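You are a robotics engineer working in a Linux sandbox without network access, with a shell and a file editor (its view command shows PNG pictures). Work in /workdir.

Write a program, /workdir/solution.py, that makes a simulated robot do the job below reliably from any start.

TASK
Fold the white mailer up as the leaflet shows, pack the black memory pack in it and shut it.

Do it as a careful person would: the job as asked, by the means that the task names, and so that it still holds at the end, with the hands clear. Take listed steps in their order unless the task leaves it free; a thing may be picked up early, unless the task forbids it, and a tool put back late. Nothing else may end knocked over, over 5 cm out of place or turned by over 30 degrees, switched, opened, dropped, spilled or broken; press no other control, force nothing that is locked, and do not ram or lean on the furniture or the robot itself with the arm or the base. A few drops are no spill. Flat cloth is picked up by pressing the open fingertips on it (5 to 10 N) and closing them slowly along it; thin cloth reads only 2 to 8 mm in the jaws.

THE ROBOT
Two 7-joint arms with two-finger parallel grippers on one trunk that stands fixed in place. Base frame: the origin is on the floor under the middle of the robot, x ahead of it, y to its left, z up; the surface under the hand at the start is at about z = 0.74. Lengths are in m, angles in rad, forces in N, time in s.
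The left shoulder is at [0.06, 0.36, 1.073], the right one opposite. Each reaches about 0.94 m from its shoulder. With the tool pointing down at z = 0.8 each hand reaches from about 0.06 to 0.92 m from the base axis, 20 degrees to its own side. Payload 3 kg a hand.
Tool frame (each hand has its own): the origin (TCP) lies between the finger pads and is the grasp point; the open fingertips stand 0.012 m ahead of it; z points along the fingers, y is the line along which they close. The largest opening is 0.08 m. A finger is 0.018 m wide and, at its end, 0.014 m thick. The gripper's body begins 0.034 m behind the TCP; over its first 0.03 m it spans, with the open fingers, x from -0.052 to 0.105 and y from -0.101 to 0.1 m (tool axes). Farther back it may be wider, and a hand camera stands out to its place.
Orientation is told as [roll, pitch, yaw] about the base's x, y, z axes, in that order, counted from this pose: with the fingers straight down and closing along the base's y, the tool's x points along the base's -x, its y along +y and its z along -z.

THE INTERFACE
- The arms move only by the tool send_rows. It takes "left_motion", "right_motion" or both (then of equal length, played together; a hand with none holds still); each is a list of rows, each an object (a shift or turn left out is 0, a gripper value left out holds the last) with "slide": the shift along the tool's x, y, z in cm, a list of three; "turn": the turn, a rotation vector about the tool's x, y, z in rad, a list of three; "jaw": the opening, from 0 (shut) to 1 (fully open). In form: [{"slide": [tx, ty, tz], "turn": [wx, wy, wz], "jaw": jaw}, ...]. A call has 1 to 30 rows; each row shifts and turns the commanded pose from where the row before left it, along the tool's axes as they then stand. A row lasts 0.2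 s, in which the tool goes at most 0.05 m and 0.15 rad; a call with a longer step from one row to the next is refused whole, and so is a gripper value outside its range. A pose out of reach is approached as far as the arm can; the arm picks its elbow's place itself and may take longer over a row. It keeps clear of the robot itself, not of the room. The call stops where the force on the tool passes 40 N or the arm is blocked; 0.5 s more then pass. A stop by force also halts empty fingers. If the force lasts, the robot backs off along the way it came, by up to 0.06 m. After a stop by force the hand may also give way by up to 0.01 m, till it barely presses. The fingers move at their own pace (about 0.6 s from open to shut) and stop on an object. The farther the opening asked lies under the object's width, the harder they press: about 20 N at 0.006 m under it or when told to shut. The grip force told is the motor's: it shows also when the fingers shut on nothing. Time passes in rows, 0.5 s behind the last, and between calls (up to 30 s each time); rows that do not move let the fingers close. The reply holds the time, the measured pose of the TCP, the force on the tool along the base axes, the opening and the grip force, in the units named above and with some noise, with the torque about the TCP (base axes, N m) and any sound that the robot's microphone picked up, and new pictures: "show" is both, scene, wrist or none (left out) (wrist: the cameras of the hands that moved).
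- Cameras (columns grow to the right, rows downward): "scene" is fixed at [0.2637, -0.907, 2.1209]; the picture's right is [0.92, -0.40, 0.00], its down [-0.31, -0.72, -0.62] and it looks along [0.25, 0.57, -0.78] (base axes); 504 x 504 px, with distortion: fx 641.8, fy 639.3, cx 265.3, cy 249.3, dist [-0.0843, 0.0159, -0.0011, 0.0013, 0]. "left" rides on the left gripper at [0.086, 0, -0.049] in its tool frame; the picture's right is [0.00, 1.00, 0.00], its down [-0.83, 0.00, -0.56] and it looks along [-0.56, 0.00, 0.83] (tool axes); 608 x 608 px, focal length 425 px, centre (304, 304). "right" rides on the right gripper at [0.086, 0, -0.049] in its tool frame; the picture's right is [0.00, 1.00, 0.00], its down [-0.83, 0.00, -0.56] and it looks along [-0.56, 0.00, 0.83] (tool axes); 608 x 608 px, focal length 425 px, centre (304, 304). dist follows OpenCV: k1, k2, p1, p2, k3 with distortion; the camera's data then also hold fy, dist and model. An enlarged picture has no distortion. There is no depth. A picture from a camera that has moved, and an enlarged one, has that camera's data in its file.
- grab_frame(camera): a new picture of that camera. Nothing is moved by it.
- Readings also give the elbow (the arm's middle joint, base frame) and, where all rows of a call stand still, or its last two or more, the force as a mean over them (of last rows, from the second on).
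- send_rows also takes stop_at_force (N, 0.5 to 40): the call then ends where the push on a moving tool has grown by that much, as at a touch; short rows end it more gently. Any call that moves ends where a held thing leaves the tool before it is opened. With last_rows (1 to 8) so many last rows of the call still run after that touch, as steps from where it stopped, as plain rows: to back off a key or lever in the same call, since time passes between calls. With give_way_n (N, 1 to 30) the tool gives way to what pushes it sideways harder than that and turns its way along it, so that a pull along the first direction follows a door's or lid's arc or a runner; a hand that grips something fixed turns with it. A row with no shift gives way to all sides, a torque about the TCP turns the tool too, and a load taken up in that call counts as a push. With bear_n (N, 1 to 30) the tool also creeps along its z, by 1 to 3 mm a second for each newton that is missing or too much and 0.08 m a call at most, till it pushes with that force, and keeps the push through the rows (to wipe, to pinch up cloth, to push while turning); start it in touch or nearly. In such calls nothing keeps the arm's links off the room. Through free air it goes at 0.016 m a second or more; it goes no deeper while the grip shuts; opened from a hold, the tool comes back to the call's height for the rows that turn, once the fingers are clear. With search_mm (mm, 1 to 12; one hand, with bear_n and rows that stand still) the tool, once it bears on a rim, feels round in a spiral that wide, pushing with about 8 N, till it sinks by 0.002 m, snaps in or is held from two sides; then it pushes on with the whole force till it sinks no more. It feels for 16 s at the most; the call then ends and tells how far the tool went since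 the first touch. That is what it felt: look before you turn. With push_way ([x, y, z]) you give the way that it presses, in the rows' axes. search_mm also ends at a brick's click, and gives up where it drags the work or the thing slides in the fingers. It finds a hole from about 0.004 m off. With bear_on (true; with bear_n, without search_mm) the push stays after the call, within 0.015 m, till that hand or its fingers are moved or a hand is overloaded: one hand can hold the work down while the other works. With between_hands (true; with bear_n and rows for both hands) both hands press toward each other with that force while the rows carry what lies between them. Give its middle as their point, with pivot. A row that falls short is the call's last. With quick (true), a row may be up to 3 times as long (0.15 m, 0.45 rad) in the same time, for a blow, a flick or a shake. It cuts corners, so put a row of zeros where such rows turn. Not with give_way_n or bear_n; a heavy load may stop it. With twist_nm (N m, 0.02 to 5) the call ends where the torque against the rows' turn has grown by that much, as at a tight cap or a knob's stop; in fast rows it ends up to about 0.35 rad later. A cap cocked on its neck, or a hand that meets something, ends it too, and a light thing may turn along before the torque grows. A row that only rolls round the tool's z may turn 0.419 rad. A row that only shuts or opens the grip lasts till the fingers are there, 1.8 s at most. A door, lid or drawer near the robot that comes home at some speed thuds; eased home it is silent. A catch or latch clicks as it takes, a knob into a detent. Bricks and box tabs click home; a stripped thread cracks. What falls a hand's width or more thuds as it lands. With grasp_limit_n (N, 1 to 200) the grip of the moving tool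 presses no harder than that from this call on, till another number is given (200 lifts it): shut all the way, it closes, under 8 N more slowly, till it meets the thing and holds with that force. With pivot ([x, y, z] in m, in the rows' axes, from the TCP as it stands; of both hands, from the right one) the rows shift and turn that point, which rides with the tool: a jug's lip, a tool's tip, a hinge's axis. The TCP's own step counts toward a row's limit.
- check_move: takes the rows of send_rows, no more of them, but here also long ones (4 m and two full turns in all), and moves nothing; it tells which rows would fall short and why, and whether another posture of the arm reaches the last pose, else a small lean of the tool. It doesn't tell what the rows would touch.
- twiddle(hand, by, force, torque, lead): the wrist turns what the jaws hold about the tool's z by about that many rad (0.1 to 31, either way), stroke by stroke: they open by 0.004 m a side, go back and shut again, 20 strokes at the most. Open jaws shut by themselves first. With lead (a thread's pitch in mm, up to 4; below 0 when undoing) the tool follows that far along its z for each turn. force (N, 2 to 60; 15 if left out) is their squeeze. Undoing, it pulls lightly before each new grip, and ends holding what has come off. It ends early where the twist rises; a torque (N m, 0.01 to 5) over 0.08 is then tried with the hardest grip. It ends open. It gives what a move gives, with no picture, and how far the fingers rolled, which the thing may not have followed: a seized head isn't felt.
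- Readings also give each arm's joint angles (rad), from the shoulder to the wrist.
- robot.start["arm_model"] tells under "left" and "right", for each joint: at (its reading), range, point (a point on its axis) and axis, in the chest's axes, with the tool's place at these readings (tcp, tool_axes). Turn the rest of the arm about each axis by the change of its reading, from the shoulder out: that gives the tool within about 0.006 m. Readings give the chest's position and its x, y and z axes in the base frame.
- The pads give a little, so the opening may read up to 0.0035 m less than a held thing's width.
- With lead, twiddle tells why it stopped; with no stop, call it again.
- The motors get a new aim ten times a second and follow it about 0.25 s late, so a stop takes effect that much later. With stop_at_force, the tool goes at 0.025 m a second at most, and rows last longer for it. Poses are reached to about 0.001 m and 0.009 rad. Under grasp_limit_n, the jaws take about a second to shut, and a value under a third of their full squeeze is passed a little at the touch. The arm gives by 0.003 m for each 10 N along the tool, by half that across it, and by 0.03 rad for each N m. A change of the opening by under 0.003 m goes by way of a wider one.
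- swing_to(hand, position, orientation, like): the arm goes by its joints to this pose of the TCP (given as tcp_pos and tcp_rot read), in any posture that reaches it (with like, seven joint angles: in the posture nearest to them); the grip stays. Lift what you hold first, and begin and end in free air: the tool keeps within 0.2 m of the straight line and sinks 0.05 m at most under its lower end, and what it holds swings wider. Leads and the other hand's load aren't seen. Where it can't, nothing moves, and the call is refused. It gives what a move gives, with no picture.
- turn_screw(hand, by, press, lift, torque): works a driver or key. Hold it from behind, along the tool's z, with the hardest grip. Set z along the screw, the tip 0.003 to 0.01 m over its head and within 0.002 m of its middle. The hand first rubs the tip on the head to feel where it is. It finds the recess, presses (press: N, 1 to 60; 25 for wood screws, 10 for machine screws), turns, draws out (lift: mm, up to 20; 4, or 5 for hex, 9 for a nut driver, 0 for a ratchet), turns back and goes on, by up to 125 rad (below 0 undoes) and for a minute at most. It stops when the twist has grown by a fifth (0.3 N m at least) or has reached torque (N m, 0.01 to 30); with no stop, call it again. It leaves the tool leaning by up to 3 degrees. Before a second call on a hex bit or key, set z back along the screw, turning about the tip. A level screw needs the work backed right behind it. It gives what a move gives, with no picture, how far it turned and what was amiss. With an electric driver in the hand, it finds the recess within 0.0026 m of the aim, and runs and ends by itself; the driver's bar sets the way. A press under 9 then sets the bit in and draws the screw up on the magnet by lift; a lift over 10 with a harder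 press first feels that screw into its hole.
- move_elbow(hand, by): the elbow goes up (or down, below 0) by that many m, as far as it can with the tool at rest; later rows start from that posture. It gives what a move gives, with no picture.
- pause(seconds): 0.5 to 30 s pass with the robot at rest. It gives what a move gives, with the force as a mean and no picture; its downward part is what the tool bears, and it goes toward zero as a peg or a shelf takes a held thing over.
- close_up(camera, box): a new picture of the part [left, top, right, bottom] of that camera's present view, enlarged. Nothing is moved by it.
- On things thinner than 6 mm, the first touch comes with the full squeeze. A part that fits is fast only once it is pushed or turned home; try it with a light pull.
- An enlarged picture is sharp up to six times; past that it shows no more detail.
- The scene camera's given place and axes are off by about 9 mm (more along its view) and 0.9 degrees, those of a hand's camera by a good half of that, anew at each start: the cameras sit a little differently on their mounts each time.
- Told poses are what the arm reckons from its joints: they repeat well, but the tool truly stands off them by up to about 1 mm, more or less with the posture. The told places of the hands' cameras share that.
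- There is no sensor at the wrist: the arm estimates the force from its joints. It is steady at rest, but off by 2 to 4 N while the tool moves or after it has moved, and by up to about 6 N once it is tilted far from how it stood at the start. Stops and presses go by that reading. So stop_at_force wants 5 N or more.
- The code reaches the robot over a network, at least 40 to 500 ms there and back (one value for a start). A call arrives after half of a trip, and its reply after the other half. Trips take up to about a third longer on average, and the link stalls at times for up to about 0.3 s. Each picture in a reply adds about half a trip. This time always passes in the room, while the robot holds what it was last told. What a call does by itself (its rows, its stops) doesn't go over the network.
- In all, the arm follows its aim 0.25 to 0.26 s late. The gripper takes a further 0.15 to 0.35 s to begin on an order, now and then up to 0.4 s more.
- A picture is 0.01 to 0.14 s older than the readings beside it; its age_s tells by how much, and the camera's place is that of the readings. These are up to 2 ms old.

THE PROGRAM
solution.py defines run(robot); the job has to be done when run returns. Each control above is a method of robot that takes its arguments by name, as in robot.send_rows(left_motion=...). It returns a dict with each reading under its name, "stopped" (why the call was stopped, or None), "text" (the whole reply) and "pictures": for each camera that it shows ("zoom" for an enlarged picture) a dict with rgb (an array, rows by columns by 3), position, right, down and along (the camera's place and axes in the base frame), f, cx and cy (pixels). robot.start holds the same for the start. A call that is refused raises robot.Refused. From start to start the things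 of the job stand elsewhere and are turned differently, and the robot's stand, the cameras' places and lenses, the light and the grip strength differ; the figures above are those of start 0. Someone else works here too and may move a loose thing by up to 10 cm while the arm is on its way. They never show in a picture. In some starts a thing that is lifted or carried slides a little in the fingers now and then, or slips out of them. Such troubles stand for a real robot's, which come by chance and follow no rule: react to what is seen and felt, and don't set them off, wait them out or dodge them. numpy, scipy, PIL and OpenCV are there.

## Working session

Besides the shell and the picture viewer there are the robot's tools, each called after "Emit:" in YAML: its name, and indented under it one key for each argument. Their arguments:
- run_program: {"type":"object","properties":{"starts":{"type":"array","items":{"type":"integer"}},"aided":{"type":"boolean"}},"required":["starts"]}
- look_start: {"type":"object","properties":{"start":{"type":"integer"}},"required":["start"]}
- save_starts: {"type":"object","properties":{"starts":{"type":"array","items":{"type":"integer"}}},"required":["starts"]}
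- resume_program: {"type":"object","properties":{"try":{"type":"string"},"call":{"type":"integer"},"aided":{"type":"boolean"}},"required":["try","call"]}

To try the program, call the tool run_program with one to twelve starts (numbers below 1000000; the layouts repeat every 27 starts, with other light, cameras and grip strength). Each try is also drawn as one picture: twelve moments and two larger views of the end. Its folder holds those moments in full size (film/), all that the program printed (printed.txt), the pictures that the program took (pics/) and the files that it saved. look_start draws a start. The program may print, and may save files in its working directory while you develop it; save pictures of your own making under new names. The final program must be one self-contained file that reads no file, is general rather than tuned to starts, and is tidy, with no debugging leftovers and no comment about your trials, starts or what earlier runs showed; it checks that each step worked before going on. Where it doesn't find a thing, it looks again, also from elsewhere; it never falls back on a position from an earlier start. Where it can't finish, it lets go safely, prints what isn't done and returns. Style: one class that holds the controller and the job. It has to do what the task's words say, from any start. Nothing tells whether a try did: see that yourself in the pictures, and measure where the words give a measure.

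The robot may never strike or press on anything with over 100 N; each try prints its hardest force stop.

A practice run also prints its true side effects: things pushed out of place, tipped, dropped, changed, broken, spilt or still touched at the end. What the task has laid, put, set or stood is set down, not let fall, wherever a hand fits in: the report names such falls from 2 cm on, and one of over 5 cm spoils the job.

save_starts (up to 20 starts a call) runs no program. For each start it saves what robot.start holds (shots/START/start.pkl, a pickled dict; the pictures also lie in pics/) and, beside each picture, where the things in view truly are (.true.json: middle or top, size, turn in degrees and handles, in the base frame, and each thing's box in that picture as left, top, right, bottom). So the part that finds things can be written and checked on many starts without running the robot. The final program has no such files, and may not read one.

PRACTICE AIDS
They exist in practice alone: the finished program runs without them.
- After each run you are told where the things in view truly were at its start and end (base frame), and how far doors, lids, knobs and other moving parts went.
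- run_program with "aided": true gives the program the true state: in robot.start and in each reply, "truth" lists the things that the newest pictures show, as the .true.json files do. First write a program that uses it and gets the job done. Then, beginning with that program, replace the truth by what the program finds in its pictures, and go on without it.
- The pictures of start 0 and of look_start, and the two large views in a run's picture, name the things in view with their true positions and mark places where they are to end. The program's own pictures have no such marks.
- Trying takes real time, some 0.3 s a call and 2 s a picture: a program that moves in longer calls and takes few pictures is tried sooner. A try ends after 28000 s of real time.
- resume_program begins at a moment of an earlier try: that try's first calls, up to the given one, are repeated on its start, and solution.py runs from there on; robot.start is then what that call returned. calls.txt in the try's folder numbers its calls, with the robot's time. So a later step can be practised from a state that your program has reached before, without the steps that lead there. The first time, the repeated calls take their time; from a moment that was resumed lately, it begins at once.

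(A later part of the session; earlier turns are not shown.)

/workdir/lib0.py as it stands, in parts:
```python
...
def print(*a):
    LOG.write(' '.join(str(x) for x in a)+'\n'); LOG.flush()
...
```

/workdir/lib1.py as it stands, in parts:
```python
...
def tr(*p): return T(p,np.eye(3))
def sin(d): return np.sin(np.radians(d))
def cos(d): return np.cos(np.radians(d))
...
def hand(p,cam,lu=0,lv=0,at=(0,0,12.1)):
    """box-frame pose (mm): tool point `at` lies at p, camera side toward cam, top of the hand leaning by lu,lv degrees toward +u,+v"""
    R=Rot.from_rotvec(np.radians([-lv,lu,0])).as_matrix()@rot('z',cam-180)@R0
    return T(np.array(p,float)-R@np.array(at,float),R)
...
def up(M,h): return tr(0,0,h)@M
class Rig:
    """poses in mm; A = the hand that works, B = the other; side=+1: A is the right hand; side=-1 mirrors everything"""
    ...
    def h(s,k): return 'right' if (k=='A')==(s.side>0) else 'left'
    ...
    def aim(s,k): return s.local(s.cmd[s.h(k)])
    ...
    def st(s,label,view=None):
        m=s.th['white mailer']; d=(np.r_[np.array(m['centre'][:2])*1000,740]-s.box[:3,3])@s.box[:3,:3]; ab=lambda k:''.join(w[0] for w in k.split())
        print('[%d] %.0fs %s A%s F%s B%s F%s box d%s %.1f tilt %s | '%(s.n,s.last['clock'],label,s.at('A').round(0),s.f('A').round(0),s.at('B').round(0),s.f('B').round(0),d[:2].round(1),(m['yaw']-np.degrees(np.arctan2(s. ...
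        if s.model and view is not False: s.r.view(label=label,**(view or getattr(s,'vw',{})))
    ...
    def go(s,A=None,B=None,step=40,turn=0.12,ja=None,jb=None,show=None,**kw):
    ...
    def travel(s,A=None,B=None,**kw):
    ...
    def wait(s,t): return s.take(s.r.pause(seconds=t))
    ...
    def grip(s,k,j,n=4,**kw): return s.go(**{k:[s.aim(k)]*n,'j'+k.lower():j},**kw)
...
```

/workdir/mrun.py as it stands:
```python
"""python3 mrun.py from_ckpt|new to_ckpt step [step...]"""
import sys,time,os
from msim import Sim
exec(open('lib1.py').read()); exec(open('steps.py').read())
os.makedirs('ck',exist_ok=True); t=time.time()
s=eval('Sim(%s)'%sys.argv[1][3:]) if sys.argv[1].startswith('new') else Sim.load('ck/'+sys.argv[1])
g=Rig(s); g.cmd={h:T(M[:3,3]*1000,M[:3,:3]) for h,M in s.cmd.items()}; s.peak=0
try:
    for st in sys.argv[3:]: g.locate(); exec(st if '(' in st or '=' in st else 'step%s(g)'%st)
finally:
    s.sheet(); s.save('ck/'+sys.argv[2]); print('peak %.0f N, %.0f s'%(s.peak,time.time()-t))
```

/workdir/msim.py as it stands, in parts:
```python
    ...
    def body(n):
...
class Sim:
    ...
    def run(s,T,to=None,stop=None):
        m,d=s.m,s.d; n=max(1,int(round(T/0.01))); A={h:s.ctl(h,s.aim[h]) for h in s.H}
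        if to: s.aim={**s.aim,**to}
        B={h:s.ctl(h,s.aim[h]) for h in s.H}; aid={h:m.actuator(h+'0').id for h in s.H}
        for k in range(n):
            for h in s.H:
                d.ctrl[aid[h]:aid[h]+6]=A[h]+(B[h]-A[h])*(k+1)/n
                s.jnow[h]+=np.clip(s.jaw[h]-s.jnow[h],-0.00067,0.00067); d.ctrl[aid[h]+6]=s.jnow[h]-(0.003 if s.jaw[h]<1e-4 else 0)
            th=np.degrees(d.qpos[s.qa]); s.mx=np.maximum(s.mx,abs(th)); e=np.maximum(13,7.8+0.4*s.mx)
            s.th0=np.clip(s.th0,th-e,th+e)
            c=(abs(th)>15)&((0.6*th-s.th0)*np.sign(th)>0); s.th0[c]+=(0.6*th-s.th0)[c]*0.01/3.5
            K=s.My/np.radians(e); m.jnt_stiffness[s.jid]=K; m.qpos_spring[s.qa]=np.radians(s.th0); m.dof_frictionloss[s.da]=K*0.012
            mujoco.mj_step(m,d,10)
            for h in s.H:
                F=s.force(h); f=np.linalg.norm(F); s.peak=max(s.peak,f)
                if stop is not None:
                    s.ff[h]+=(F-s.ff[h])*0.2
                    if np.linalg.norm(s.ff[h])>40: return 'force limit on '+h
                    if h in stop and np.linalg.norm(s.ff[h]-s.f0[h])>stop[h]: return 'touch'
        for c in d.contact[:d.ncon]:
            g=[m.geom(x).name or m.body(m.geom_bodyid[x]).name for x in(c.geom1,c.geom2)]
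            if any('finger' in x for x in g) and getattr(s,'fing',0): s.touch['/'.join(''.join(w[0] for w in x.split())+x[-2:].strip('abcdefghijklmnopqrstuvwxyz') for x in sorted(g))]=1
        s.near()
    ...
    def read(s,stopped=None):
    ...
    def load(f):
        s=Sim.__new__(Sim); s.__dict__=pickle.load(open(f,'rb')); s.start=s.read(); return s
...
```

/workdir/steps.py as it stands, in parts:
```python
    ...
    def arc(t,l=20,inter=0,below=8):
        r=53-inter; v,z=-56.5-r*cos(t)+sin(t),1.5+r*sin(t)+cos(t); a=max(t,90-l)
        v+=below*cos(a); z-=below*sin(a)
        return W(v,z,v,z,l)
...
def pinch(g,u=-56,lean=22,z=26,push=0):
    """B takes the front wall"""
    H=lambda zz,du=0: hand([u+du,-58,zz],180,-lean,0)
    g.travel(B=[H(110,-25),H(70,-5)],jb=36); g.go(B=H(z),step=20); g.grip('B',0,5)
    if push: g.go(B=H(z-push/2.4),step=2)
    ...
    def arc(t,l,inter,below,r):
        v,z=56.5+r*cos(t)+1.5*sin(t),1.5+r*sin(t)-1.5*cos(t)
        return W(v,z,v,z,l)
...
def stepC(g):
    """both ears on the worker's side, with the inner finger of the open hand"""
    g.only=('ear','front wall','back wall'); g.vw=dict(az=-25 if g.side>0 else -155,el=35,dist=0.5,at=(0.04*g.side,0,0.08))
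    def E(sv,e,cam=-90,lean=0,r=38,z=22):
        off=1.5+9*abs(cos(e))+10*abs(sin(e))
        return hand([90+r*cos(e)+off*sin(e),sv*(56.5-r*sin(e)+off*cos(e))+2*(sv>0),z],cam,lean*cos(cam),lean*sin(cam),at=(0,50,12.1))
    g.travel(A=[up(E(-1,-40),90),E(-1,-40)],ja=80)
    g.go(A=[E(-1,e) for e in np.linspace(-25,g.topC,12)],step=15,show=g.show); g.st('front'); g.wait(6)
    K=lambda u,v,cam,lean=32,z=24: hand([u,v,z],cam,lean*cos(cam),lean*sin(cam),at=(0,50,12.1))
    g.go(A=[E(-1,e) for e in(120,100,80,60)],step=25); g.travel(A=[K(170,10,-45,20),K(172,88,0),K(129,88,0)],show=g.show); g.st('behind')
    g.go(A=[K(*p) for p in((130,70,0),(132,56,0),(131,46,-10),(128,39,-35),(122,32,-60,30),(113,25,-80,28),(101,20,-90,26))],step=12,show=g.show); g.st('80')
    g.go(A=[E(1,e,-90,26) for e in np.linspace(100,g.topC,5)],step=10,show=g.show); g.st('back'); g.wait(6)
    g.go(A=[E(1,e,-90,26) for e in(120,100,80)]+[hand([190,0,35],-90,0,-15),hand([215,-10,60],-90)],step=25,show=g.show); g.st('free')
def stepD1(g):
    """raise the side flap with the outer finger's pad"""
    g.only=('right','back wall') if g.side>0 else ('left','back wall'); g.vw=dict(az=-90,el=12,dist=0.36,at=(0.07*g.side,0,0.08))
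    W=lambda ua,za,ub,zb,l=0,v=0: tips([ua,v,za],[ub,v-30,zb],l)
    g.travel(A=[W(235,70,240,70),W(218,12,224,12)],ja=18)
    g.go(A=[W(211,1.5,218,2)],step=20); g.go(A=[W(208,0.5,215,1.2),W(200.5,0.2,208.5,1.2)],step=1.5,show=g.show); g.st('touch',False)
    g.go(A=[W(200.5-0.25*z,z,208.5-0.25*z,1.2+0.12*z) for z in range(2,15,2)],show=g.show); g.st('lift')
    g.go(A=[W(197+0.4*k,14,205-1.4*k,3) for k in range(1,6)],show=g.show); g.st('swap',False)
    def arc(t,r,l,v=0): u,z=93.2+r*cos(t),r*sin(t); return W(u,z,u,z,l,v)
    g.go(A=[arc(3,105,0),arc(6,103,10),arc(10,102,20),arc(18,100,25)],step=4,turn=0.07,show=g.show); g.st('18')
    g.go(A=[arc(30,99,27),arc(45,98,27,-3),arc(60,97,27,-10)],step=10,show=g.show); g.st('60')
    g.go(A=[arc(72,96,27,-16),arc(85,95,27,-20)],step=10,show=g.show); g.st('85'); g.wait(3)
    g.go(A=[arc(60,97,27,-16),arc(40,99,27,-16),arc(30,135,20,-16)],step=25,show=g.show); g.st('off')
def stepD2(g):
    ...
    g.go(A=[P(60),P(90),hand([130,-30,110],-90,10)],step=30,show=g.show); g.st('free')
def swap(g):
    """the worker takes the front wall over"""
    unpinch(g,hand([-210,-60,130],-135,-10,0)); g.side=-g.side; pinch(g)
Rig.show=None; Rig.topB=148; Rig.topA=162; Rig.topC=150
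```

```bash
cd /workdir; python3 - <<'E'
s=open('msim.py').read()
s=s.replace("""            mujoco.mj_step(m,d,10)
""","""            if getattr(s,'pin',0):
                v=m.body('base').dofadr[0]; j=m.body('base').jntadr[0]; q=m.jnt_qposadr[j]
                if s.pin==1: m.qpos_spring[q:q+7]=d.qpos[q:q+7]; m.qpos_spring[q+2]-=0.001; s.pin=2
                m.jnt_stiffness[j]=3000; m.dof_damping[v:v+6]=30
            else: m.jnt_stiffness[m.body('base').jntadr[0]]=0; v=m.body('base').dofadr[0]; m.dof_damping[v:v+6]=0
            mujoco.mj_step(m,d,10)
""")
open('msim.py','w').write(s)
s=open('steps.py').read()
s=s.replace("(122,32,-60,30),(113,25,-80,28),(101,20,-90,26))]","(122,32,-60,30,26),(113,25,-80,28,28),(101,20,-90,26,28))]").replace("E(1,e,-90,26)","E(1,e,-90,24,38,28)")
open('steps.py','w').write(s)
E
python3 mrun.py p p2 "s.set(fw=90,bw=90,rbe=-18,lbe=-18,rfe=-10,lfe=-10)" "pinch(g)" "s.pin=1" "s.fing=1" C D1 D2 D3 2>&1 | sed 's/fw.lf-*1,* *//g' | grep -v "touch: $" | cut -c1-260
```

```text
   [5] MODEL touch: rf1/rfe
[5] 11s front A[115. -25.  22.] F[1. 1. 1.] B[-56. -56.  26.] F[-0. -1. -0.] box d[-0.5 -0.2] 0.0 tilt 0.0 | bw 90 fw 90 lbe -18 lfe -10 rbe -18 rfe 147
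   [6] MODEL touch: rf1/rfe
   [7] MODEL touch: rf1/rfe
[8] 22s behind A[129. 138.  24.] F[0. 0. 0.] B[-56. -56.  26.] F[ 0. -0. -0.] box d[-0.2 -0.1] 0.0 tilt 0.0 | bw 90 fw 90 lbe -18 lfe -10 rbe -18 rfe 87
   [9] MODEL touch: rbe/rf1, ~lbody/l 2, ~lbody/llw 0
[9] 27s 80 A[152.  20.  28.] F[ 1. -0.  0.] B[-56. -56.  26.] F[-1.  0. -1.] box d[-0.5 -0.1] 0.0 tilt 0.0 | bw 88 fw 90 lbe -18 lfe -10 rbe 85 rfe 87
   [10] MODEL touch: rbe/rf1, ~rside/rlw 6, ~rcam/fw 4
[10] 28s back A[115.  27.  28.] F[ 2. -1.  0.] B[-56. -56.  26.] F[-0.  0. -0.] box d[-0.5 -0.1] 0.0 tilt 0.0 | bw 87 fw 90 lbe -18 lfe -10 rbe 140 rfe 87
   [11] MODEL touch: rbe/rf1, ~rcam/fw 5
   [12] MODEL touch: rbe/rf1
[12] 36s free A[215. -10.  60.] F[0. 0. 0.] B[-56. -56.  26.] F[-0.  0. -0.] box d[-0.5 -0.1] 0.0 tilt 0.0 | bw 90 fw 90 lbe -18 lfe -10 rbe 83 rfe 87
   [15] MODEL touch: rf-1/riw
[15] 43s touch A[217. -13.   1.] F[10.  0.  1.] B[-57. -56.  26.] F[-3.  0. -0.] box d[-1.2  0. ] 0.0 tilt 0.0 | bw 90 rbe 83 rfe 87
   [16] MODEL touch: rf-1/riw
[16] 45s lift A[214. -12.   9.] F[11.  1.  1.] B[-57. -56.  26.] F[-4. -0. -0.] box d[-1.9 -0.3] 0.0 tilt 0.0 | bw 90 rbe 83 rfe 87 riw 6 row 2 rwt 6
   [17] MODEL touch: rf-1/riw, rf1/riw
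[17] 46s swap A[213. -15.   9.] F[14. -0.  2.] B[-58. -56.  26.] F[-5. -0. -1.] box d[-2.4 -0.2] 0.0 tilt 0.0 | bw 90 rbe 83 rfe 87 riw 8 rwt 8
   [18] MODEL touch: rf1/riw
[18] 50s 18 A[198. -15.  27.] F[ 3. -1. -0.] B[-56. -56.  26.] F[ 0.  0. -1.] box d[-0.8  0.2] 0.0 tilt 0.0 | bw 90 rbe 83 rfe 87 riw 8 row 15 rwt 9
   [19] MODEL touch: rf1/riw, rf-1/riw
[19] 52s 60 A[150. -25.  80.] F[ 2.  1. -0.] B[-55. -56.  26.] F[ 1. -0. -0.] box d[-0.3  0. ] 0.0 tilt 0.0 | bw 88 rbe 86 rfe 88 riw 5 row 55 rwt 6
   [20] MODEL touch: rf1/riw, rf-1/riw, ~rbody/rlw 0
[20] 54s 85 A[114. -35.  90.] F[12. -0. -3.] B[-57. -56.  26.] F[-3.  0. -0.] box d[-2.4  0. ] 0.0 tilt 0.0 | bw 89 rbe 89 rfe 89 riw 5 rlw 2 row 77 rwt 6
   [21] MODEL touch: rf1/riw, ~rbody/rlw 0
   [22] MODEL touch: rf1/riw, rf-1/riw, ~rbody/rlw 4
[22] 58s off A[218. -31.  65.] F[0. 0. 0.] B[-55. -56.  26.] F[ 1. -0. -0.] box d[-0.4  0.1] 0.0 tilt 0.0 | bw 89 rbe 86 rfe 87 row 43
   [24] MODEL touch: rf1/riw
[24] 65s 90 A[129.  -4.  82.] F[ 2. -0. -1.] B[-55. -56.  26.] F[ 1. -0. -0.] box d[ 0.1 -0. ] 0.0 tilt 0.0 | bw 89 rbe 89 rfe 89 riw 4 row 84 rwt 5
   [25] MODEL touch: rf1/riw
[25] 67s 140 A[88. -4. 69.] F[ 3. -0.  2.] B[-55. -56.  26.] F[ 0. -0. -0.] box d[-0.1  0. ] 0.0 tilt 0.0 | bw 89 rbe 90 rfe 90 riw 11 row 90 rwt 47
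   [26] MODEL touch: rf1/riw
[26] 69s 180 A[76. -4. 50.] F[ 2. -0.  4.] B[-55. -56.  26.] F[ 0.  0. -0.] box d[-0.2  0. ] 0.0 tilt 0.0 | bw 89 rbe 90 rfe 90 riw 10 row 90 rwt 79
   [27] MODEL touch: rf1/riw, ~hands 11
[27] 71s 210 A[74. -4. 31.] F[-0.  0.  4.] B[-55. -56.  26.] F[ 0. -0. -0.] box d[-0.1  0. ] 0.0 tilt 0.0 | bw 89 rbe 90 rfe 90 riw 24 row 90 rwt 98
   [28] MODEL touch: rf1/riw, ~hands 5, rf-1/row
[28] 72s 230 A[74. -4. 18.] F[-1.  0.  3.] B[-55. -56.  26.] F[ 1. -0. -0.] box d[-0.  -0.1] 0.0 tilt 0.0 | bw 89 rbe 90 rfe 90 riw 40 row 89 rwt 97
   [29] MODEL touch: rf-1/row, rf1/riw, ~hands 6
   [30] MODEL touch: rf-1/row, rf1/riw, ~hands 7
   [31] MODEL touch: rf-1/row, rf1/riw, ~hands 10
   [32] MODEL touch: rf-1/row, rf1/riw, ~rbody/rwt 6, ~hands 12
[33] 77s gap A[88. -4. 18.] F[-3.  0.  2.] B[-54. -56.  26.] F[ 3. -0. -0.] box d[ 1.1 -0. ] 0.0 tilt 0.0 | bw 89 rbe 90 rfe 90 riw 97 row 89 rwt 74
opening 0.016147188161222625
   [34] MODEL touch: rf-1/row, rf1/riw, ~rbody/rwt 5, ~hands 12
[34] 78s down A[88. -4. 17.] F[-6.  0. 12.] B[-54. -56.  26.] F[ 3. -0. -0.] box d[ 1.1 -0. ] 0.0 tilt 0.0 | bw 90 rbe 90 rfe 90 riw 99 row 89 rwt 72
   [35] MODEL touch: rf-1/row, rf1/riw, ~rbody/rwt 3, ~hands 12
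[35] 79s down A[88. -4. 15.] F[-6.  0. 16.] B[-54. -56.  26.] F[ 2. -0. -0.] box d[ 1.1 -0. ] 0.0 tilt 0.0 | bw 90 rbe 90 rfe 90 riw 100 row 89 rwt 72
   [36] MODEL touch: rf-1/row, rf1/riw, ~rbody/rwt 0, ~hands 11
[36] 80s down A[88. -4. 12.] F[-4.  0. 19.] B[-54. -56.  26.] F[ 2. -0. -0.] box d[ 1.1 -0. ] 0.0 tilt 0.0 | bw 90 rbe 90 rfe 90 riw 101 row 89 rwt 71
   [37] MODEL touch: rf-1/row, rf1/riw, ~rbody/rwt 0, ~hands 11
[37] 81s shut A[89. -4. 12.] F[-2.  0. 15.] B[-54. -56.  26.] F[ 2. -0. -0.] box d[ 1.1 -0. ] 0.0 tilt 0.0 | bw 90 rbe 90 rfe 90 riw 105 row 89 rwt 70
opening 0.013771626731377051
   [38] MODEL touch: ~rbody/rwt 0, ~hands 11
[38] 82s open A[90. -4. 14.] F[0. 0. 0.] B[-55. -56.  26.] F[ 2. -0. -0.] box d[ 0.9 -0. ] 0.0 tilt 0.0 | bw 90 rbe 90 rfe 90 riw 104 row 89 rwt 70
   [39] MODEL touch: ~hands 14
[39] 83s free A[90. -4. 66.] F[0. 0. 0.] B[-55. -56.  26.] F[ 2. -0. -0.] box d[ 0.9 -0. ] 0.0 tilt 0.0 | bw 90 rbe 90 rfe 90 riw 103 row 89 rwt 70
   [41] MODEL touch: rf1/rwt, rf-1/rwt
[41] 87s pressed A[90. -4. 58.] F[ 0. -0. 33.] B[-56. -56.  26.] F[ 1. -0. -0.] box d[0. 0.] 0.0 tilt 0.0 | bw 90 rbe 90 rfe 90 riw 97 row 89 rwt 74
[42] 88s free A[130. -30. 110.] F[0. 0. 0.] B[-56. -56.  26.] F[ 1. -0. -0.] box d[0. 0.] 0.0 tilt 0.0 | bw 90 rbe 90 rfe 90 riw 97 row 89 rwt 73
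peak 34 N, 51 s
```

```bash
cd /workdir
python3 - <<'E'
s=open('steps.py').read()
s=s.replace("g.go(A=[arc(30,99,27),arc(45,98,27,-3),arc(60,97,27,-10)]","g.go(A=[arc(30,99,27,-2),arc(45,98,27,-9),arc(60,97,27,-20)]")
s=s.replace("[arc(72,96,27,-16),arc(85,95,27,-20)]","[arc(72,96,30,-28),arc(82,95,33,-32)]").replace("[arc(60,97,27,-16),arc(40,99,27,-16),arc(30,135,20,-16)]","[arc(60,97,27,-28),arc(40,99,27,-24),arc(30,135,20,-16)]")
s=s.replace("def swap(g):",'''def stepE(g):
    """fold the lid's wing on the worker's side"""
    g.only=('wing','lid','back wall'); g.vw=dict(az=-90,el=70,dist=0.4,at=(0.06*g.side,0.03,0.12))
    W=lambda u,v,gap=42,lean=68,z=120: hand([u,v,z],0,lean,0,at=(-8.7,gap/2,12.1))
    g.travel(A=[W(190,20,lean=40,z=130),W(160,86),W(113,86)],ja=42); g.st('behind')
    g.go(A=[W(113,58),W(110,44),W(102,34)],step=8,show=g.show); g.st('60')
    g.go(A=[W(92,29),W(83,27),W(70,26)],step=6,show=g.show); g.st('110')
    g.go(A=[W(62,26,36)]*2,ja=36,step=5); g.go(A=[W(52,30,30)]*2,ja=30,step=6,show=g.show); g.st('135')
    g.go(A=[W(52,60-g.wingGap,g.wingGap)]*3,ja=g.wingGap,step=5,show=g.show); g.st('155'); g.wait(7); print('opening',g.last[g.h('A')+'_opening'])
    g.go(A=[W(54,16,56)]*3,ja=56,step=6); g.go(A=[W(100,16,56),W(150,16,56)],step=20,show=g.show); g.st('free')
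    g.travel(A=hand([220,-30,140],-45,20))
def stop(g):
    S=lambda v,z: hand([0,v,z],90,0,44,at=(-8.7,0,12.1))
    g.travel(B=[S(150,130),S(85,45)],jb=80); g.go(B=S(58,45),step=8)
def lidpt(phi,th,r,off=1.5):
    """point on the tuck flap's outer face"""
    a=phi+th; return np.array([0,56.5-109.6*sin(phi)-r*sin(a)+off*cos(a),54.6+109.6*cos(phi)+r*cos(a)+off*sin(a)])
def stepT(g):
    """crease the tuck flap"""
    g.only=('wing','lid','back wall','tuck'); g.vw=dict(az=180 if g.side>0 else 0,el=5,dist=0.5,at=(0,0.0,0.13))
    K=lambda th,r=20,phi=0: hand(lidpt(phi,th,r,0),g.camG,0,-th-phi)
    g.travel(A=[tr(0,-120,0)@K(0,75),K(0,75)],ja=70); stop(g); g.go(A=K(0),step=20); g.grip('A',0,5); g.st('pinch')
    g.go(A=[K(t,20,-t/15) for t in np.linspace(5,g.topT,19)],show=g.show); g.st('folded'); g.wait(6)
    g.go(A=[K(t) for t in np.linspace(g.topT-10,56,6)]); g.grip('A',40,3); g.go(A=K(56,75),step=25,show=g.show); g.st('free')
def stepG(g):
    """shut the lid"""
    g.only=('wing','lid','back wall','tuck'); g.vw=dict(az=180 if g.side>0 else 0,el=5,dist=0.4,at=(0,0.0,0.11))
    sg=1 if g.camG==0 else -1
    N=lambda phi,th,lean,r=26,gap=30: hand(lidpt(phi,th,r),g.camG,0,-lean,at=(0,sg*gap/2,12.1))
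    g.travel(A=[up(N(0,55,0),45),up(N(0,55,0),12)],ja=30)
    g.go(A=[N(*p) for p in((0,55,0),(3,70,0),(6,85,0),(12,100,0),(20,108,0))],step=5,show=g.show); g.st('tucked')
    g.go(A=[N(p,110,p-26) for p in(28,36,44,52)],step=8,show=g.show); g.st('52')
    g.go(A=[N(p,111,p-26) for p in(57,62)],step=4,show=g.show); g.st('62')
    g.go(A=[N(67,111,41),N(72,109,44)],step=3,show=g.show); g.st('72')
    L=lambda phi,lean,gap,s=87: hand([0,56.5-s*sin(phi)+1.5*cos(phi),54.6+s*cos(phi)+1.5*sin(phi)],g.camG,0,-lean,at=(0,-sg*gap/2,12.1))
    g.go(A=[L(73,20,30),L(74,10,30)],step=4); g.go(A=[L(75,10,60)]*3,ja=60,show=g.show); g.st('75')
    g.go(A=[L(p,10,60) for p in(80,85,90,93)],step=3,show=g.show); g.st('shut'); g.wait(8)
    g.go(A=up(g.aim('A'),60),B=tr(0,50,50)@g.aim('B'),step=15,show=g.show); g.st('free'); g.wait(3); g.st('end')
def swap(g):''')
s=s.replace("Rig.topC=150","Rig.topC=152; Rig.wingGap=15; Rig.camG=180; Rig.topT=95")
open('steps.py','w').write(s)
E
W="s.set(stiff=('row','rwt','riw','low','lwt','liw'),fw=90,bw=88,rbe=90,lbe=90,rfe=90,lfe=90,row=90,low=90,rwt=90,lwt=90,riw=90,liw=90)"
python3 mrun.py p w "$W" | tail -1
python3 mrun.py w e1 "pinch(g,-10,5,32)" "s.pin=1" "s.fing=1" E 2>&1 | sed 's/fw.lf-*1,* *//g' | grep -v "touch: $" | cut -c1-260
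```

```text
peak 0 N, 0 s
[4] 11s behind A[116. 107. 112.] F[0. 0. 0.] B[-10. -56.  32.] F[ 0.  0. -0.] box d[0. 0.] 0.0 tilt 0.0 | bw 88
   [5] MODEL touch: rf1/rlw, ~lbody/l 0
[5] 13s 60 A[106.  56. 112.] F[ 3.  3. -0.] B[-11. -57.  32.] F[-1. -1. -0.] box d[-0.6 -0.6] 0.0 tilt 0.0 | bw 91 l 5 rlw 50
   [6] MODEL touch: rf1/rlw, ~lbody/l 0
[6] 15s 110 A[ 76.  47. 112.] F[6. 0. 0.] B[-11. -56.  32.] F[-2. -0. -1.] box d[-1.2 -0.2] 0.0 tilt 0.0 | bw 91 l 3 rlw 112
   [7] MODEL touch: rf1/rlw, ~lbody/l 4
   [8] MODEL touch: l/rf-1, rf1/rlw
[8] 18s 135 A[ 57.  45. 112.] F[ 4. -0. -0.] B[-10. -56.  32.] F[-1.  0. -1.] box d[-0.9  0. ] 0.0 tilt 0.0 | bw 89 rlw 135
   [9] MODEL touch: l/rf-1, rf1/rlw
[9] 19s 155 A[ 56.  52. 112.] F[ 3. -0.  0.] B[-10. -56.  32.] F[-1.  0. -1.] box d[-0.8 -0.1] 0.0 tilt 0.0 | bw 88 l 1 rlw 155
   [10] MODEL touch: l/rf-1, rf1/rlw
opening 0.016137075402164892
   [11] MODEL touch: l/rf-1, rf1/rlw
[12] 29s free A[153.  44. 112.] F[0. 0. 0.] B[-10. -56.  32.] F[ 1. -0. -1.] box d[-0.3  0. ] 0.0 tilt 0.0 | bw 88 rlw 92
peak 18 N, 13 s
```

View /workdir/v/a.png

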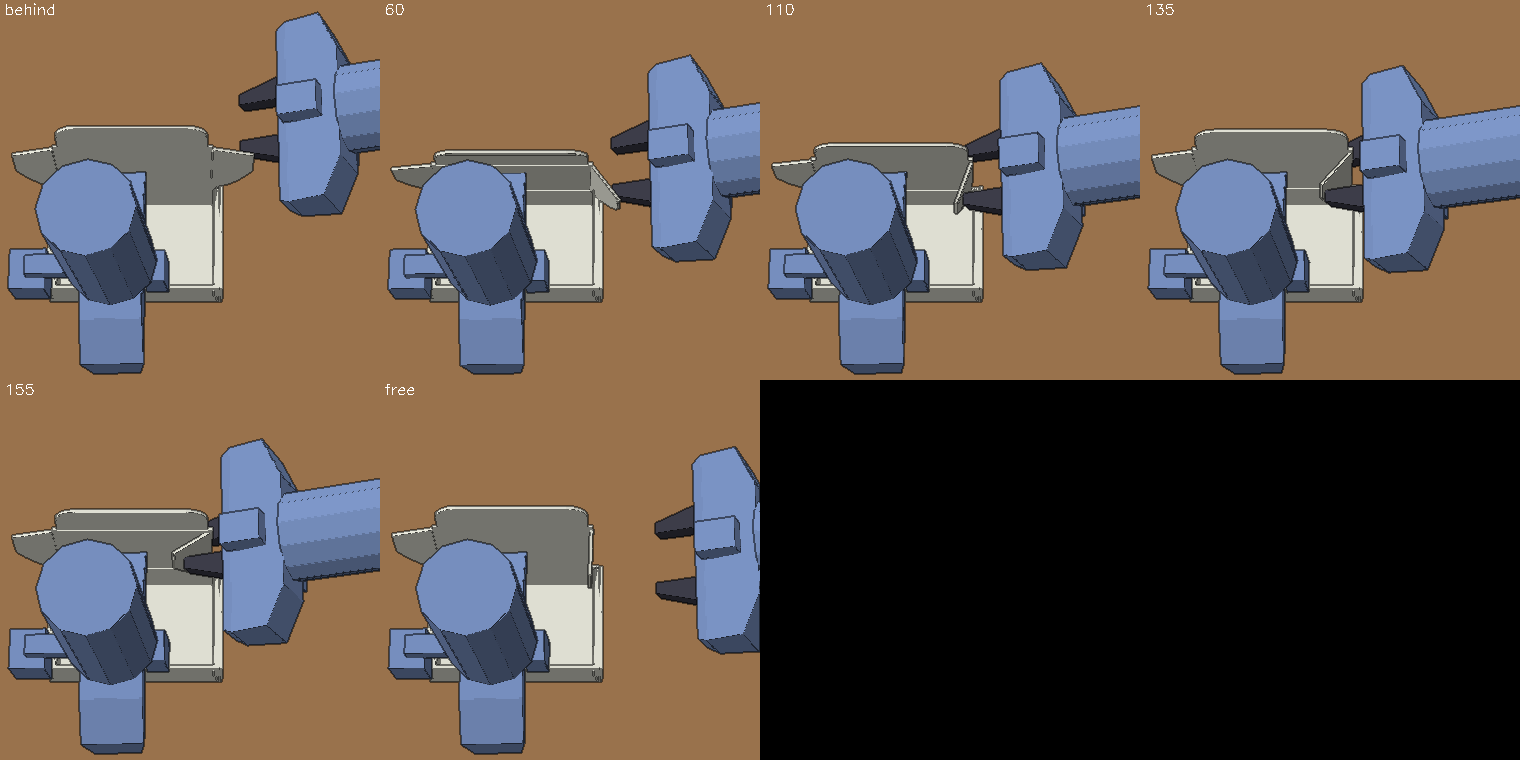

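```bash
cd /workdir; W="s.set(stiff=('row','rwt','riw','low','lwt','liw'),fw=90,bw=88,rbe=90,lbe=90,rfe=90,lfe=90,row=90,low=90,rwt=90,lwt=90,riw=90,liw=90,rlw=92,llw=92)"
python3 mrun.py "new(0.57,-0.19,180),pack=(0.57,-0.194,90)" w180 "s.d.joint(s.m.body('pack').jntadr[0]).qpos[2]+=0.0035" "g.side=-1" "$W" "g.travel(A=hand([-100,-250,260],180),B=hand([100,200,260],90))" | tail -3
python3 mrun.py w180 g "g.side=-1" "s.fing=1" T G 2>&1 | grep -v "touch: $" | cut -c1-260
```

```text
peak 0 N, 1 s
   [1] MODEL touch: arms 6-5 -12, ~hands 13
   [2] MODEL touch: arms 6-5 -3, ~hands 12, arms 7-5 -31
   [3] MODEL touch: arms 7-5 -49, ~rside/l 4, bw/rf1, bw/rf-1
   [4] MODEL touch: arms 7-5 -66, bw/rf1, bw/rf-1, ~rside/l 6
   [5] MODEL touch: arms 7-5 -66, bw/rf1, bw/rf-1, ~rside/l 5, lf1/tf, lf-1/tf
[5] 12s pinch A[  0.  56. 184.] F[-0.  0.  0.] B[ 0. 64. 39.] F[0. 0. 0.] box d[0. 0.] 0.0 tilt 0.0 | bw 90 llw 92 rlw 92
   [6] MODEL touch: arms 7-5 -59, bw/rf1, bw/rf-1, lf1/tf, lf-1/tf, ~rside/l 2
[6] 16s folded A[  0.  48. 164.] F[-0. -2.  1.] B[ 0. 65. 39.] F[ 0.  2. -2.] box d[ 0. -2.] 0.0 tilt 0.0 | bw 86 llw 92 rlw 92 tf 91
   [7] MODEL touch: bw/rf1, bw/rf-1, lf1/tf, lf-1/tf, ~lbody/tf 1
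   [8] MODEL touch: lf1/tf, lf-1/tf, ~lbody/tf 0
   [9] MODEL touch: ~rside/l 4, bw/rf1, bw/rf-1
   [10] MODEL touch: bw/rf1, bw/rf-1, ~rside/l 4
[10] 26s free A[ -0.  -6. 206.] F[-0.  0.  0.] B[-0. 64. 39.] F[-0.  0.  0.] box d[ 0. -1.] 0.0 tilt 0.0 | bw 89 llw 92 rlw 92 tf 51
   [11] MODEL touch: bw/rf1, bw/rf-1, ~rside/l 4, arms 7-5 -60, lf1/tf
   [12] MODEL touch: arms 7-5 -63, bw/rf1, bw/rf-1, lf1/tf, ~rside/l 2, lf-1/tf
[12] 32s tucked A[ -0.   8. 158.] F[  0. -12.  36.] B[-0. 71. 38.] F[-0. 14. -2.] box d[0.  0.2] 0.0 tilt 4.5 | bw 85 llw 92 l 30 rlw 92 tf 71
   [13] MODEL touch: arms 7-5 -12, bw/rf1, bw/rf-1, lf1/tf, lf-1/tf, ~r/table 4
[13] 34s 52 A[ -0. -34. 111.] F[  0. -21.  17.] B[ 0. 75. 37.] F[-0. 22. -4.] box d[0.  0.8] 0.0 tilt 9.0 | bw 85 llw 92 l 68 rlw 92 tf 62
   [14] MODEL touch: bw/rf1, bw/rf-1, lf1/tf, lf-1/tf, ~r/table 4, lf-1/l
[14] 36s 62 A[ -0. -41.  94.] F[  0. -20.  12.] B[-0. 74. 37.] F[-0. 21. -4.] box d[0. 1.] 0.0 tilt 7.6 | bw 85 llw 92 l 76 rlw 92 tf 64
   [15] MODEL touch: bw/rf1, bw/rf-1, lf-1/l, lf1/tf, ~r/table 4
[15] 38s 72 A[  0. -41.  74.] F[ 0. -8.  3.] B[ 0. 69. 38.] F[-0.  9. -2.] box d[0.  5.7] 0.0 tilt 0.0 | bw 91 llw 92 l 72 rlw 92 tf 90
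   [16] MODEL touch: bw/rf1, bw/rf-1, lf-1/l, lf1/tf
   [17] MODEL touch: bw/rf1, bw/rf-1, lf-1/l
[17] 41s 75 A[ -0. -56.  74.] F[-0.  1.  2.] B[ 0. 65. 39.] F[-0.  0.  0.] box d[0.  2.4] 0.0 tilt 0.8 | bw 91 llw 92 l 74 rlw 92 tf 52
   [18] MODEL touch: bw/rf1, lf-1/l, bw/rf-1
[18] 43s shut A[ -0. -59.  53.] F[-0.  2. 17.] B[-0. 66. 39.] F[-0.  1. -1.] box d[0.  2.3] 0.0 tilt 0.0 | bw 91 llw 92 l 87 rlw 92 tf 40
   [19] MODEL touch: bw/rf1, bw/rf-1, lf-1/l
   [20] MODEL touch: lf-1/l
[20] 53s free A[ -0. -60. 106.] F[-0.  0.  0.] B[ -0. 115.  89.] F[-0.  0.  0.] box d[0.  2.7] 0.0 tilt 0.0 | bw 91 llw 92 l 57 rlw 92 tf 52
   [21] MODEL touch: lf-1/l
[21] 56s end A[ -0. -60. 106.] F[-0.  0.  0.] B[ -0. 115.  89.] F[-0.  0.  0.] box d[0.  2.7] 0.0 tilt 0.0 | bw 91 llw 92 l 57 rlw 92 tf 52
peak 56 N, 17 s
```

View /workdir/v/a.png

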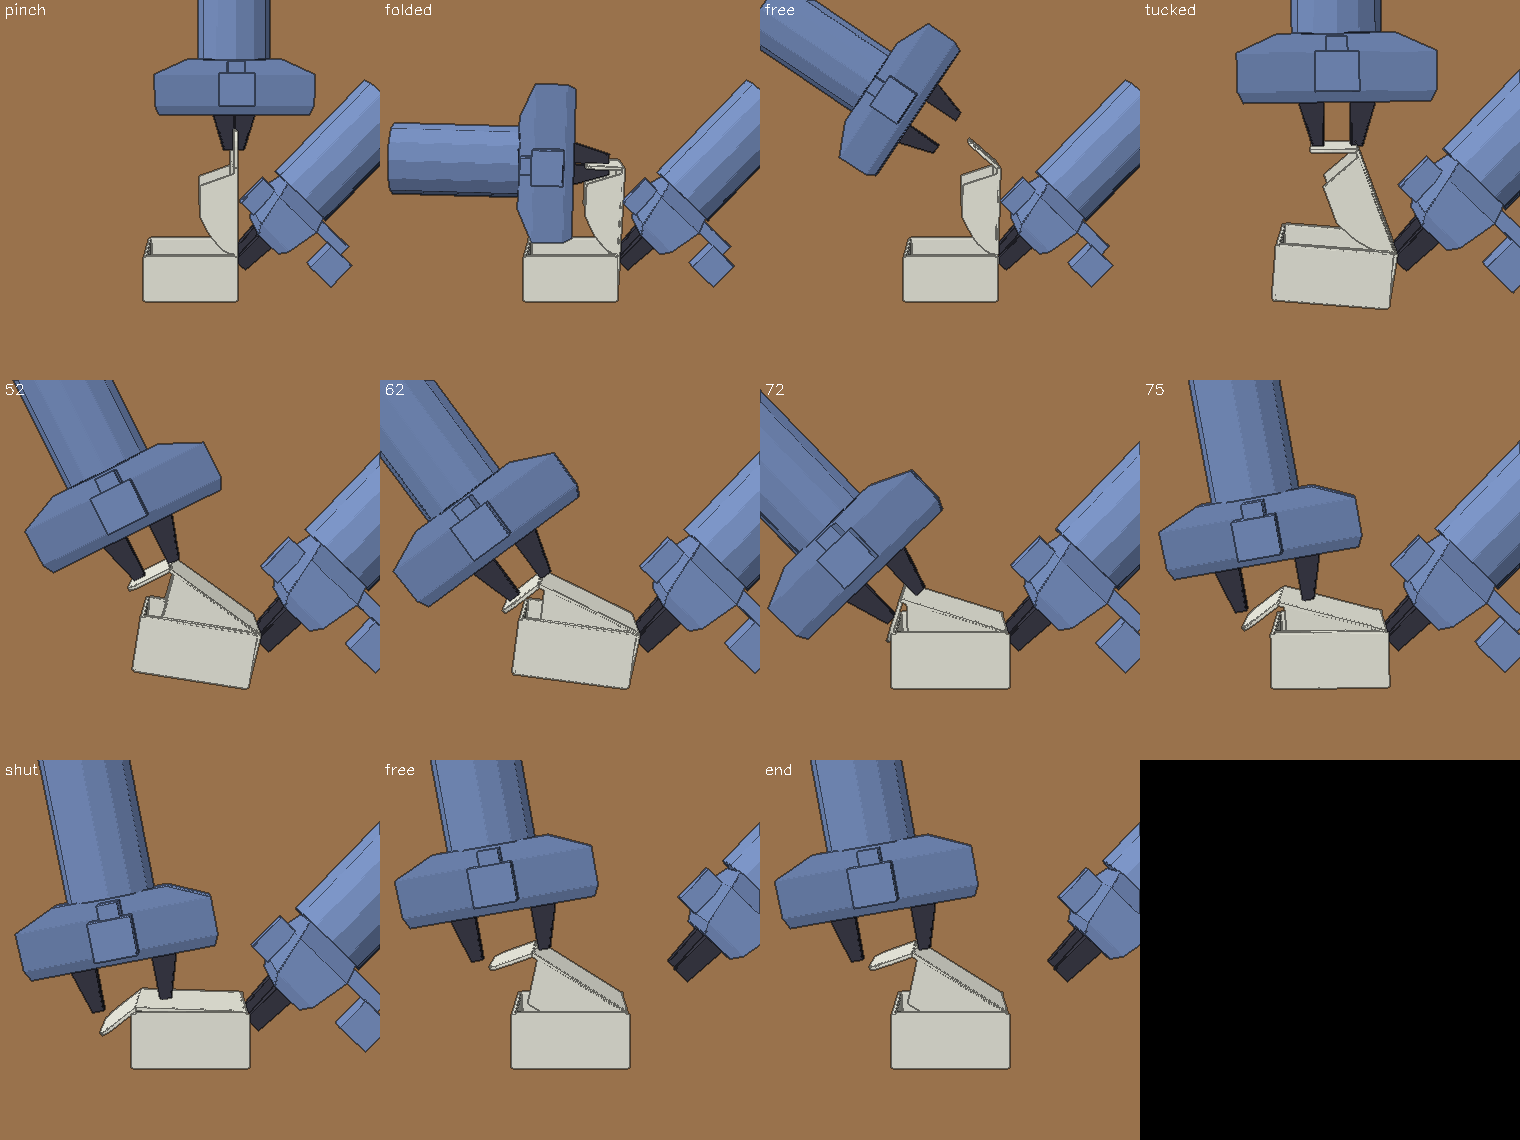

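```bash
cd /workdir; python3 - <<'E'
s=open('steps.py').read()
a=s.index("    N=lambda phi,th,lean,r=26,gap=30"); b=s.index("    L=lambda phi,lean,gap")
s=s[:a]+'''    N=lambda phi,th,lean,gap=32,r=26: hand(lidpt(phi,th,r,1.5+11.5*max(0,cos(phi+th-lean))),g.camG,0,-lean,at=(0,sg*gap/2,12.1))
    g.travel(A=[up(N(0,52,15,64,22),45),up(N(0,52,15,64,22),12)],ja=64)
    g.go(A=[N(*p) for p in((0,52,15,64,22),(8,68,15,64,22),(17,80,15,64,24),(28,90,15,64),(40,98,16,64))],step=8,show=g.show); g.st('tucked')
    for gap in(52,42,32): g.go(A=[N(42,100,16,gap)]*2,ja=gap,step=4)
    g.st('jaws')
    g.go(A=[N(46,106,20),N(52,111,26)],step=4,show=g.show); g.st('52')
    g.go(A=[N(p,112,p-26) for p in(57,62)],step=4,show=g.show); g.st('62')
    g.go(A=[N(67,112,41),N(72,110,44)],step=3,show=g.show); g.st('72')
'''+s[b:]
s=s.replace("L(73,20,30),L(74,10,30)","L(73,20,32),L(74,10,32)")
s=s.replace("S=lambda v,z: hand([0,v,z],90,0,44,","S=lambda v,z: hand([0,v,z],90,0,48,").replace("g.go(B=S(58,45),step=8)","g.go(B=S(58,48),step=8)").replace("S(85,45)","S(85,48)")
open('steps.py','w').write(s)
E
python3 mrun.py w180 t "g.side=-1" T >/dev/null; python3 mrun.py t g "g.side=-1" "s.fing=1" G 2>&1 | grep -v "touch: $" | cut -c1-260; python3 - <<'E'
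import pickle,sys
sys.path.insert(0,'/workdir')
import arm,numpy as np
s=pickle.load(open('/workdir/ck/t','rb'))
for h,a in s['arms'].items(): print(h,a.q.round(2))
E
sed -n 1,60p arm.py
```

```text
   [1] MODEL touch: ~r/table 0, arms 7-5 -38
   [2] MODEL touch: arms 7-5 -46, ~r/table 0, lf1/tf, bw/rf1, bw/rf-1
[2] 32s tucked A[  0.  -4. 131.] F[-0. -5.  6.] B[ 0. 67. 42.] F[0. 1. 0.] box d[-0.   0.1] 0.0 tilt 0.0 | bw 87 llw 92 l 50 rlw 92 tf 73
   [3] MODEL touch: bw/rf1, bw/rf-1, lf1/tf, ~r/table 0
   [4] MODEL touch: bw/rf1, bw/rf-1, lf1/tf, ~r/table 0
   [5] MODEL touch: bw/rf1, bw/rf-1, lf1/tf, ~r/table 0
[5] 36s jaws A[  0. -21. 123.] F[-0. -5.  6.] B[ 0. 67. 41.] F[ 0.  2. -0.] box d[-0.   0.2] 0.0 tilt 0.0 | bw 86 llw 92 l 54 rlw 92 tf 72
   [6] MODEL touch: bw/rf1, bw/rf-1, lf1/tf, ~r/table 0
[6] 37s 52 A[ -0. -28. 107.] F[-0. -9.  6.] B[ 0. 68. 41.] F[ 0.  5. -0.] box d[-0.   0.6] 0.0 tilt 0.0 | bw 85 llw 92 l 64 rlw 92 tf 81
   [7] MODEL touch: bw/rf1, bw/rf-1, lf1/tf, ~r/table 0
[7] 39s 62 A[ -0. -36.  92.] F[ -0. -10.   4.] B[ 0. 69. 42.] F[0. 6. 0.] box d[-0.   2.3] 0.0 tilt 0.0 | bw 87 llw 92 l 72 rlw 92 tf 80
   [8] MODEL touch: bw/rf1, bw/rf-1, lf1/tf, ~r/table 0
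[8] 41s 72 A[ -0. -41.  75.] F[ -0. -10.   3.] B[ 0. 69. 42.] F[0. 7. 0.] box d[-0.   6.3] 0.0 tilt 0.0 | bw 91 llw 92 l 78 rlw 92 tf 77
   [9] MODEL touch: bw/rf1, bw/rf-1, lf1/tf, ~r/table 0
   [10] MODEL touch: bw/rf1, bw/rf-1, lf-1/l, ~r/table 0
[10] 44s 75 A[  0. -56.  74.] F[0. 1. 2.] B[-0. 66. 42.] F[-0.  0.  0.] box d[-0.  4.] 0.0 tilt 1.3 | bw 91 llw 92 l 74 rlw 92 tf 50
   [11] MODEL touch: lf-1/l, ~r/table 0, bw/rf1, bw/rf-1
[11] 46s shut A[  0. -59.  53.] F[ 0.  2. 16.] B[ 0. 67. 41.] F[ 0.  2. -1.] box d[-0.  4.] 0.0 tilt 0.0 | bw 91 llw 92 l 87 rlw 92 tf 39
   [12] MODEL touch: bw/rf1, bw/rf-1, lf-1/l, ~r/table 0
   [13] MODEL touch: lf-1/l
[13] 56s free A[  0. -60. 106.] F[0. 0. 0.] B[  0. 116.  92.] F[-0.  0.  0.] box d[-0.   4.3] 0.0 tilt 0.0 | bw 91 llw 92 l 57 rlw 92 tf 50
   [14] MODEL touch: lf-1/l
[14] 59s end A[  0. -60. 106.] F[0. 0. 0.] B[  0. 116.  92.] F[-0.  0.  0.] box d[-0.   4.3] 0.0 tilt 0.0 | bw 91 llw 92 l 57 rlw 92 tf 50
peak 17 N, 11 s
left [ 0.53  0.57  0.24  1.75  1.4   0.58 -0.45]
right [-0.09  0.54  0.07  2.19  1.18  0.89 -2.59]
"""approximate kinematics and arm-arm clearance (mm, world)"""
import numpy as np, pickle
from scipy.spatial.transform import Rotation as Rot
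AM=pickle.load(open('/workdir/shots/4/start.pkl','rb'))['arm_model']
def rodr(a,t):
    K=np.array([[0,-a[2],a[1]],[a[2],0,-a[0]],[-a[1],a[0],0]]); return np.eye(3)+np.sin(t)*K+(1-np.cos(t))*K@K
class Arm:
    def __init__(s,h):
        m=AM[h]; s.h=h; s.q0=np.array(m['at']); s.q=s.q0.copy(); s.lim=np.array(m['range']); s.p=np.array(m['point'])*1000+[0,0,1073]; s.a=np.array(m['axis']); s.a/=np.linalg.norm(s.a,axis=1)[:,None]
        s.M0=np.eye(4); s.M0[:3,:3]=Rot.from_matrix(np.array(m['tool_axes']).T).as_matrix(); s.M0[:3,3]=np.array(m['tcp'])*1000+[0,0,1073]
        p=s.p; w=p[4]; f=s.a[4]*np.sign(s.a[4]@(w-p[3])); side=s.a[5]*np.sign(s.a[5][1])*(1 if h=='right' else -1)*BULGE; z=s.M0[:3,2]
        S=[(4,w+side*45,58),(4,w-f*230,60),(4,w-f*180+side*35,52),(3,p[3],70),(3,w-f*300,62)]+[(4,w-f*k+side*75,33) for k in(60,100,140)]
        S+=[(5,w,52),(5,p[6]-107*z-35*z,50),(5,p[6]-107*z,50),(5,p[6]-80*z,46),(5,(w+p[6]-107*z)/2,50)]
        H=[((0,0,-135),46),((0,0,-110),40),((-36,0,-65),20),((90,0,-66),26),((55,0,-92),16)]+[((0,y,zz),r) for y in(-78,-52,-26,0,26,52,78) for zz,r in((-56,23),(-78,27))]
        S+=[(6,(s.M0@[*c,1])[:3],r) for c,r in H]
        s.sl=np.array([x[0] for x in S]); s.sc=np.array([[*x[1],1] for x in S]); s.sr=np.array([x[2] for x in S])
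    def fk(s,q):
        M=np.eye(4); L=[]; J=[]
        for i in range(7):
            J.append(((M@[*s.p[i],1])[:3],M[:3,:3]@s.a[i])); R=rodr(s.a[i],q[i]-s.q0[i]); D=np.eye(4); D[:3,:3]=R; D[:3,3]=s.p[i]-R@s.p[i]; M=M@D; L.append(M)
        E=M@s.M0; return E,np.array([np.r_[np.cross(a,E[:3,3]-p)/300,a] for p,a in J]).T,np.array(L)
    def ik(s,G,n=12):
        q=s.q.copy()
        for k in range(n):
            E,J,L=s.fk(q); e=np.r_[(G[:3,3]-E[:3,3])/300,Rot.from_matrix(G[:3,:3]@E[:3,:3].T).as_rotvec()]
            Ji=J.T@np.linalg.inv(J@J.T+1e-3*np.eye(6)); pull=(s.q0-q)*[.1,.3,.3,.1,.1,.1,0]*(k<n-3)
            q=np.clip(q+np.clip(Ji@e+(np.eye(7)-Ji@J)@pull,-.3,.3),*s.lim.T)
        s.q=q; E,J,L=s.fk(q); s.c=np.einsum('nij,nj->ni',L[s.sl],s.sc)[:,:3]
        s.err=max(np.linalg.norm(G[:3,3]-E[:3,3]),300*Rot.from_matrix(G[:3,:3]@E[:3,:3].T).magnitude()); return s.err
    def jump(s,G):
        m=1 if s.h=='right' else -1; az=np.degrees(np.arctan2(m*G[1,3]+360,G[0,3]-60)); z=-G[:3,2]; a=np.cross([0,0,1],z); w=a/max(np.linalg.norm(a),1e-9)*np.arccos(np.clip(z[2],-1,1))
        x=Rot.from_rotvec(-w).apply(G[:3,0].copy()); c=(m*np.degrees(np.arctan2(x[1],x[0]))-az-45)%360+az+45
        s.q=s.q0.copy(); s.q[0]=np.radians(az); s.q[6]=np.clip(np.radians(az-c+180),*s.lim[6]); return s.ik(G,40)
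def clearance(A,B):
    d=np.linalg.norm(A.c[:,None]-B.c[None],axis=2)-A.sr[:,None]-B.sr[None]; i,j=np.unravel_index(d.argmin(),d.shape); return d[i,j],A.sl[i]+1,B.sl[j]+1
BULGE=1
```

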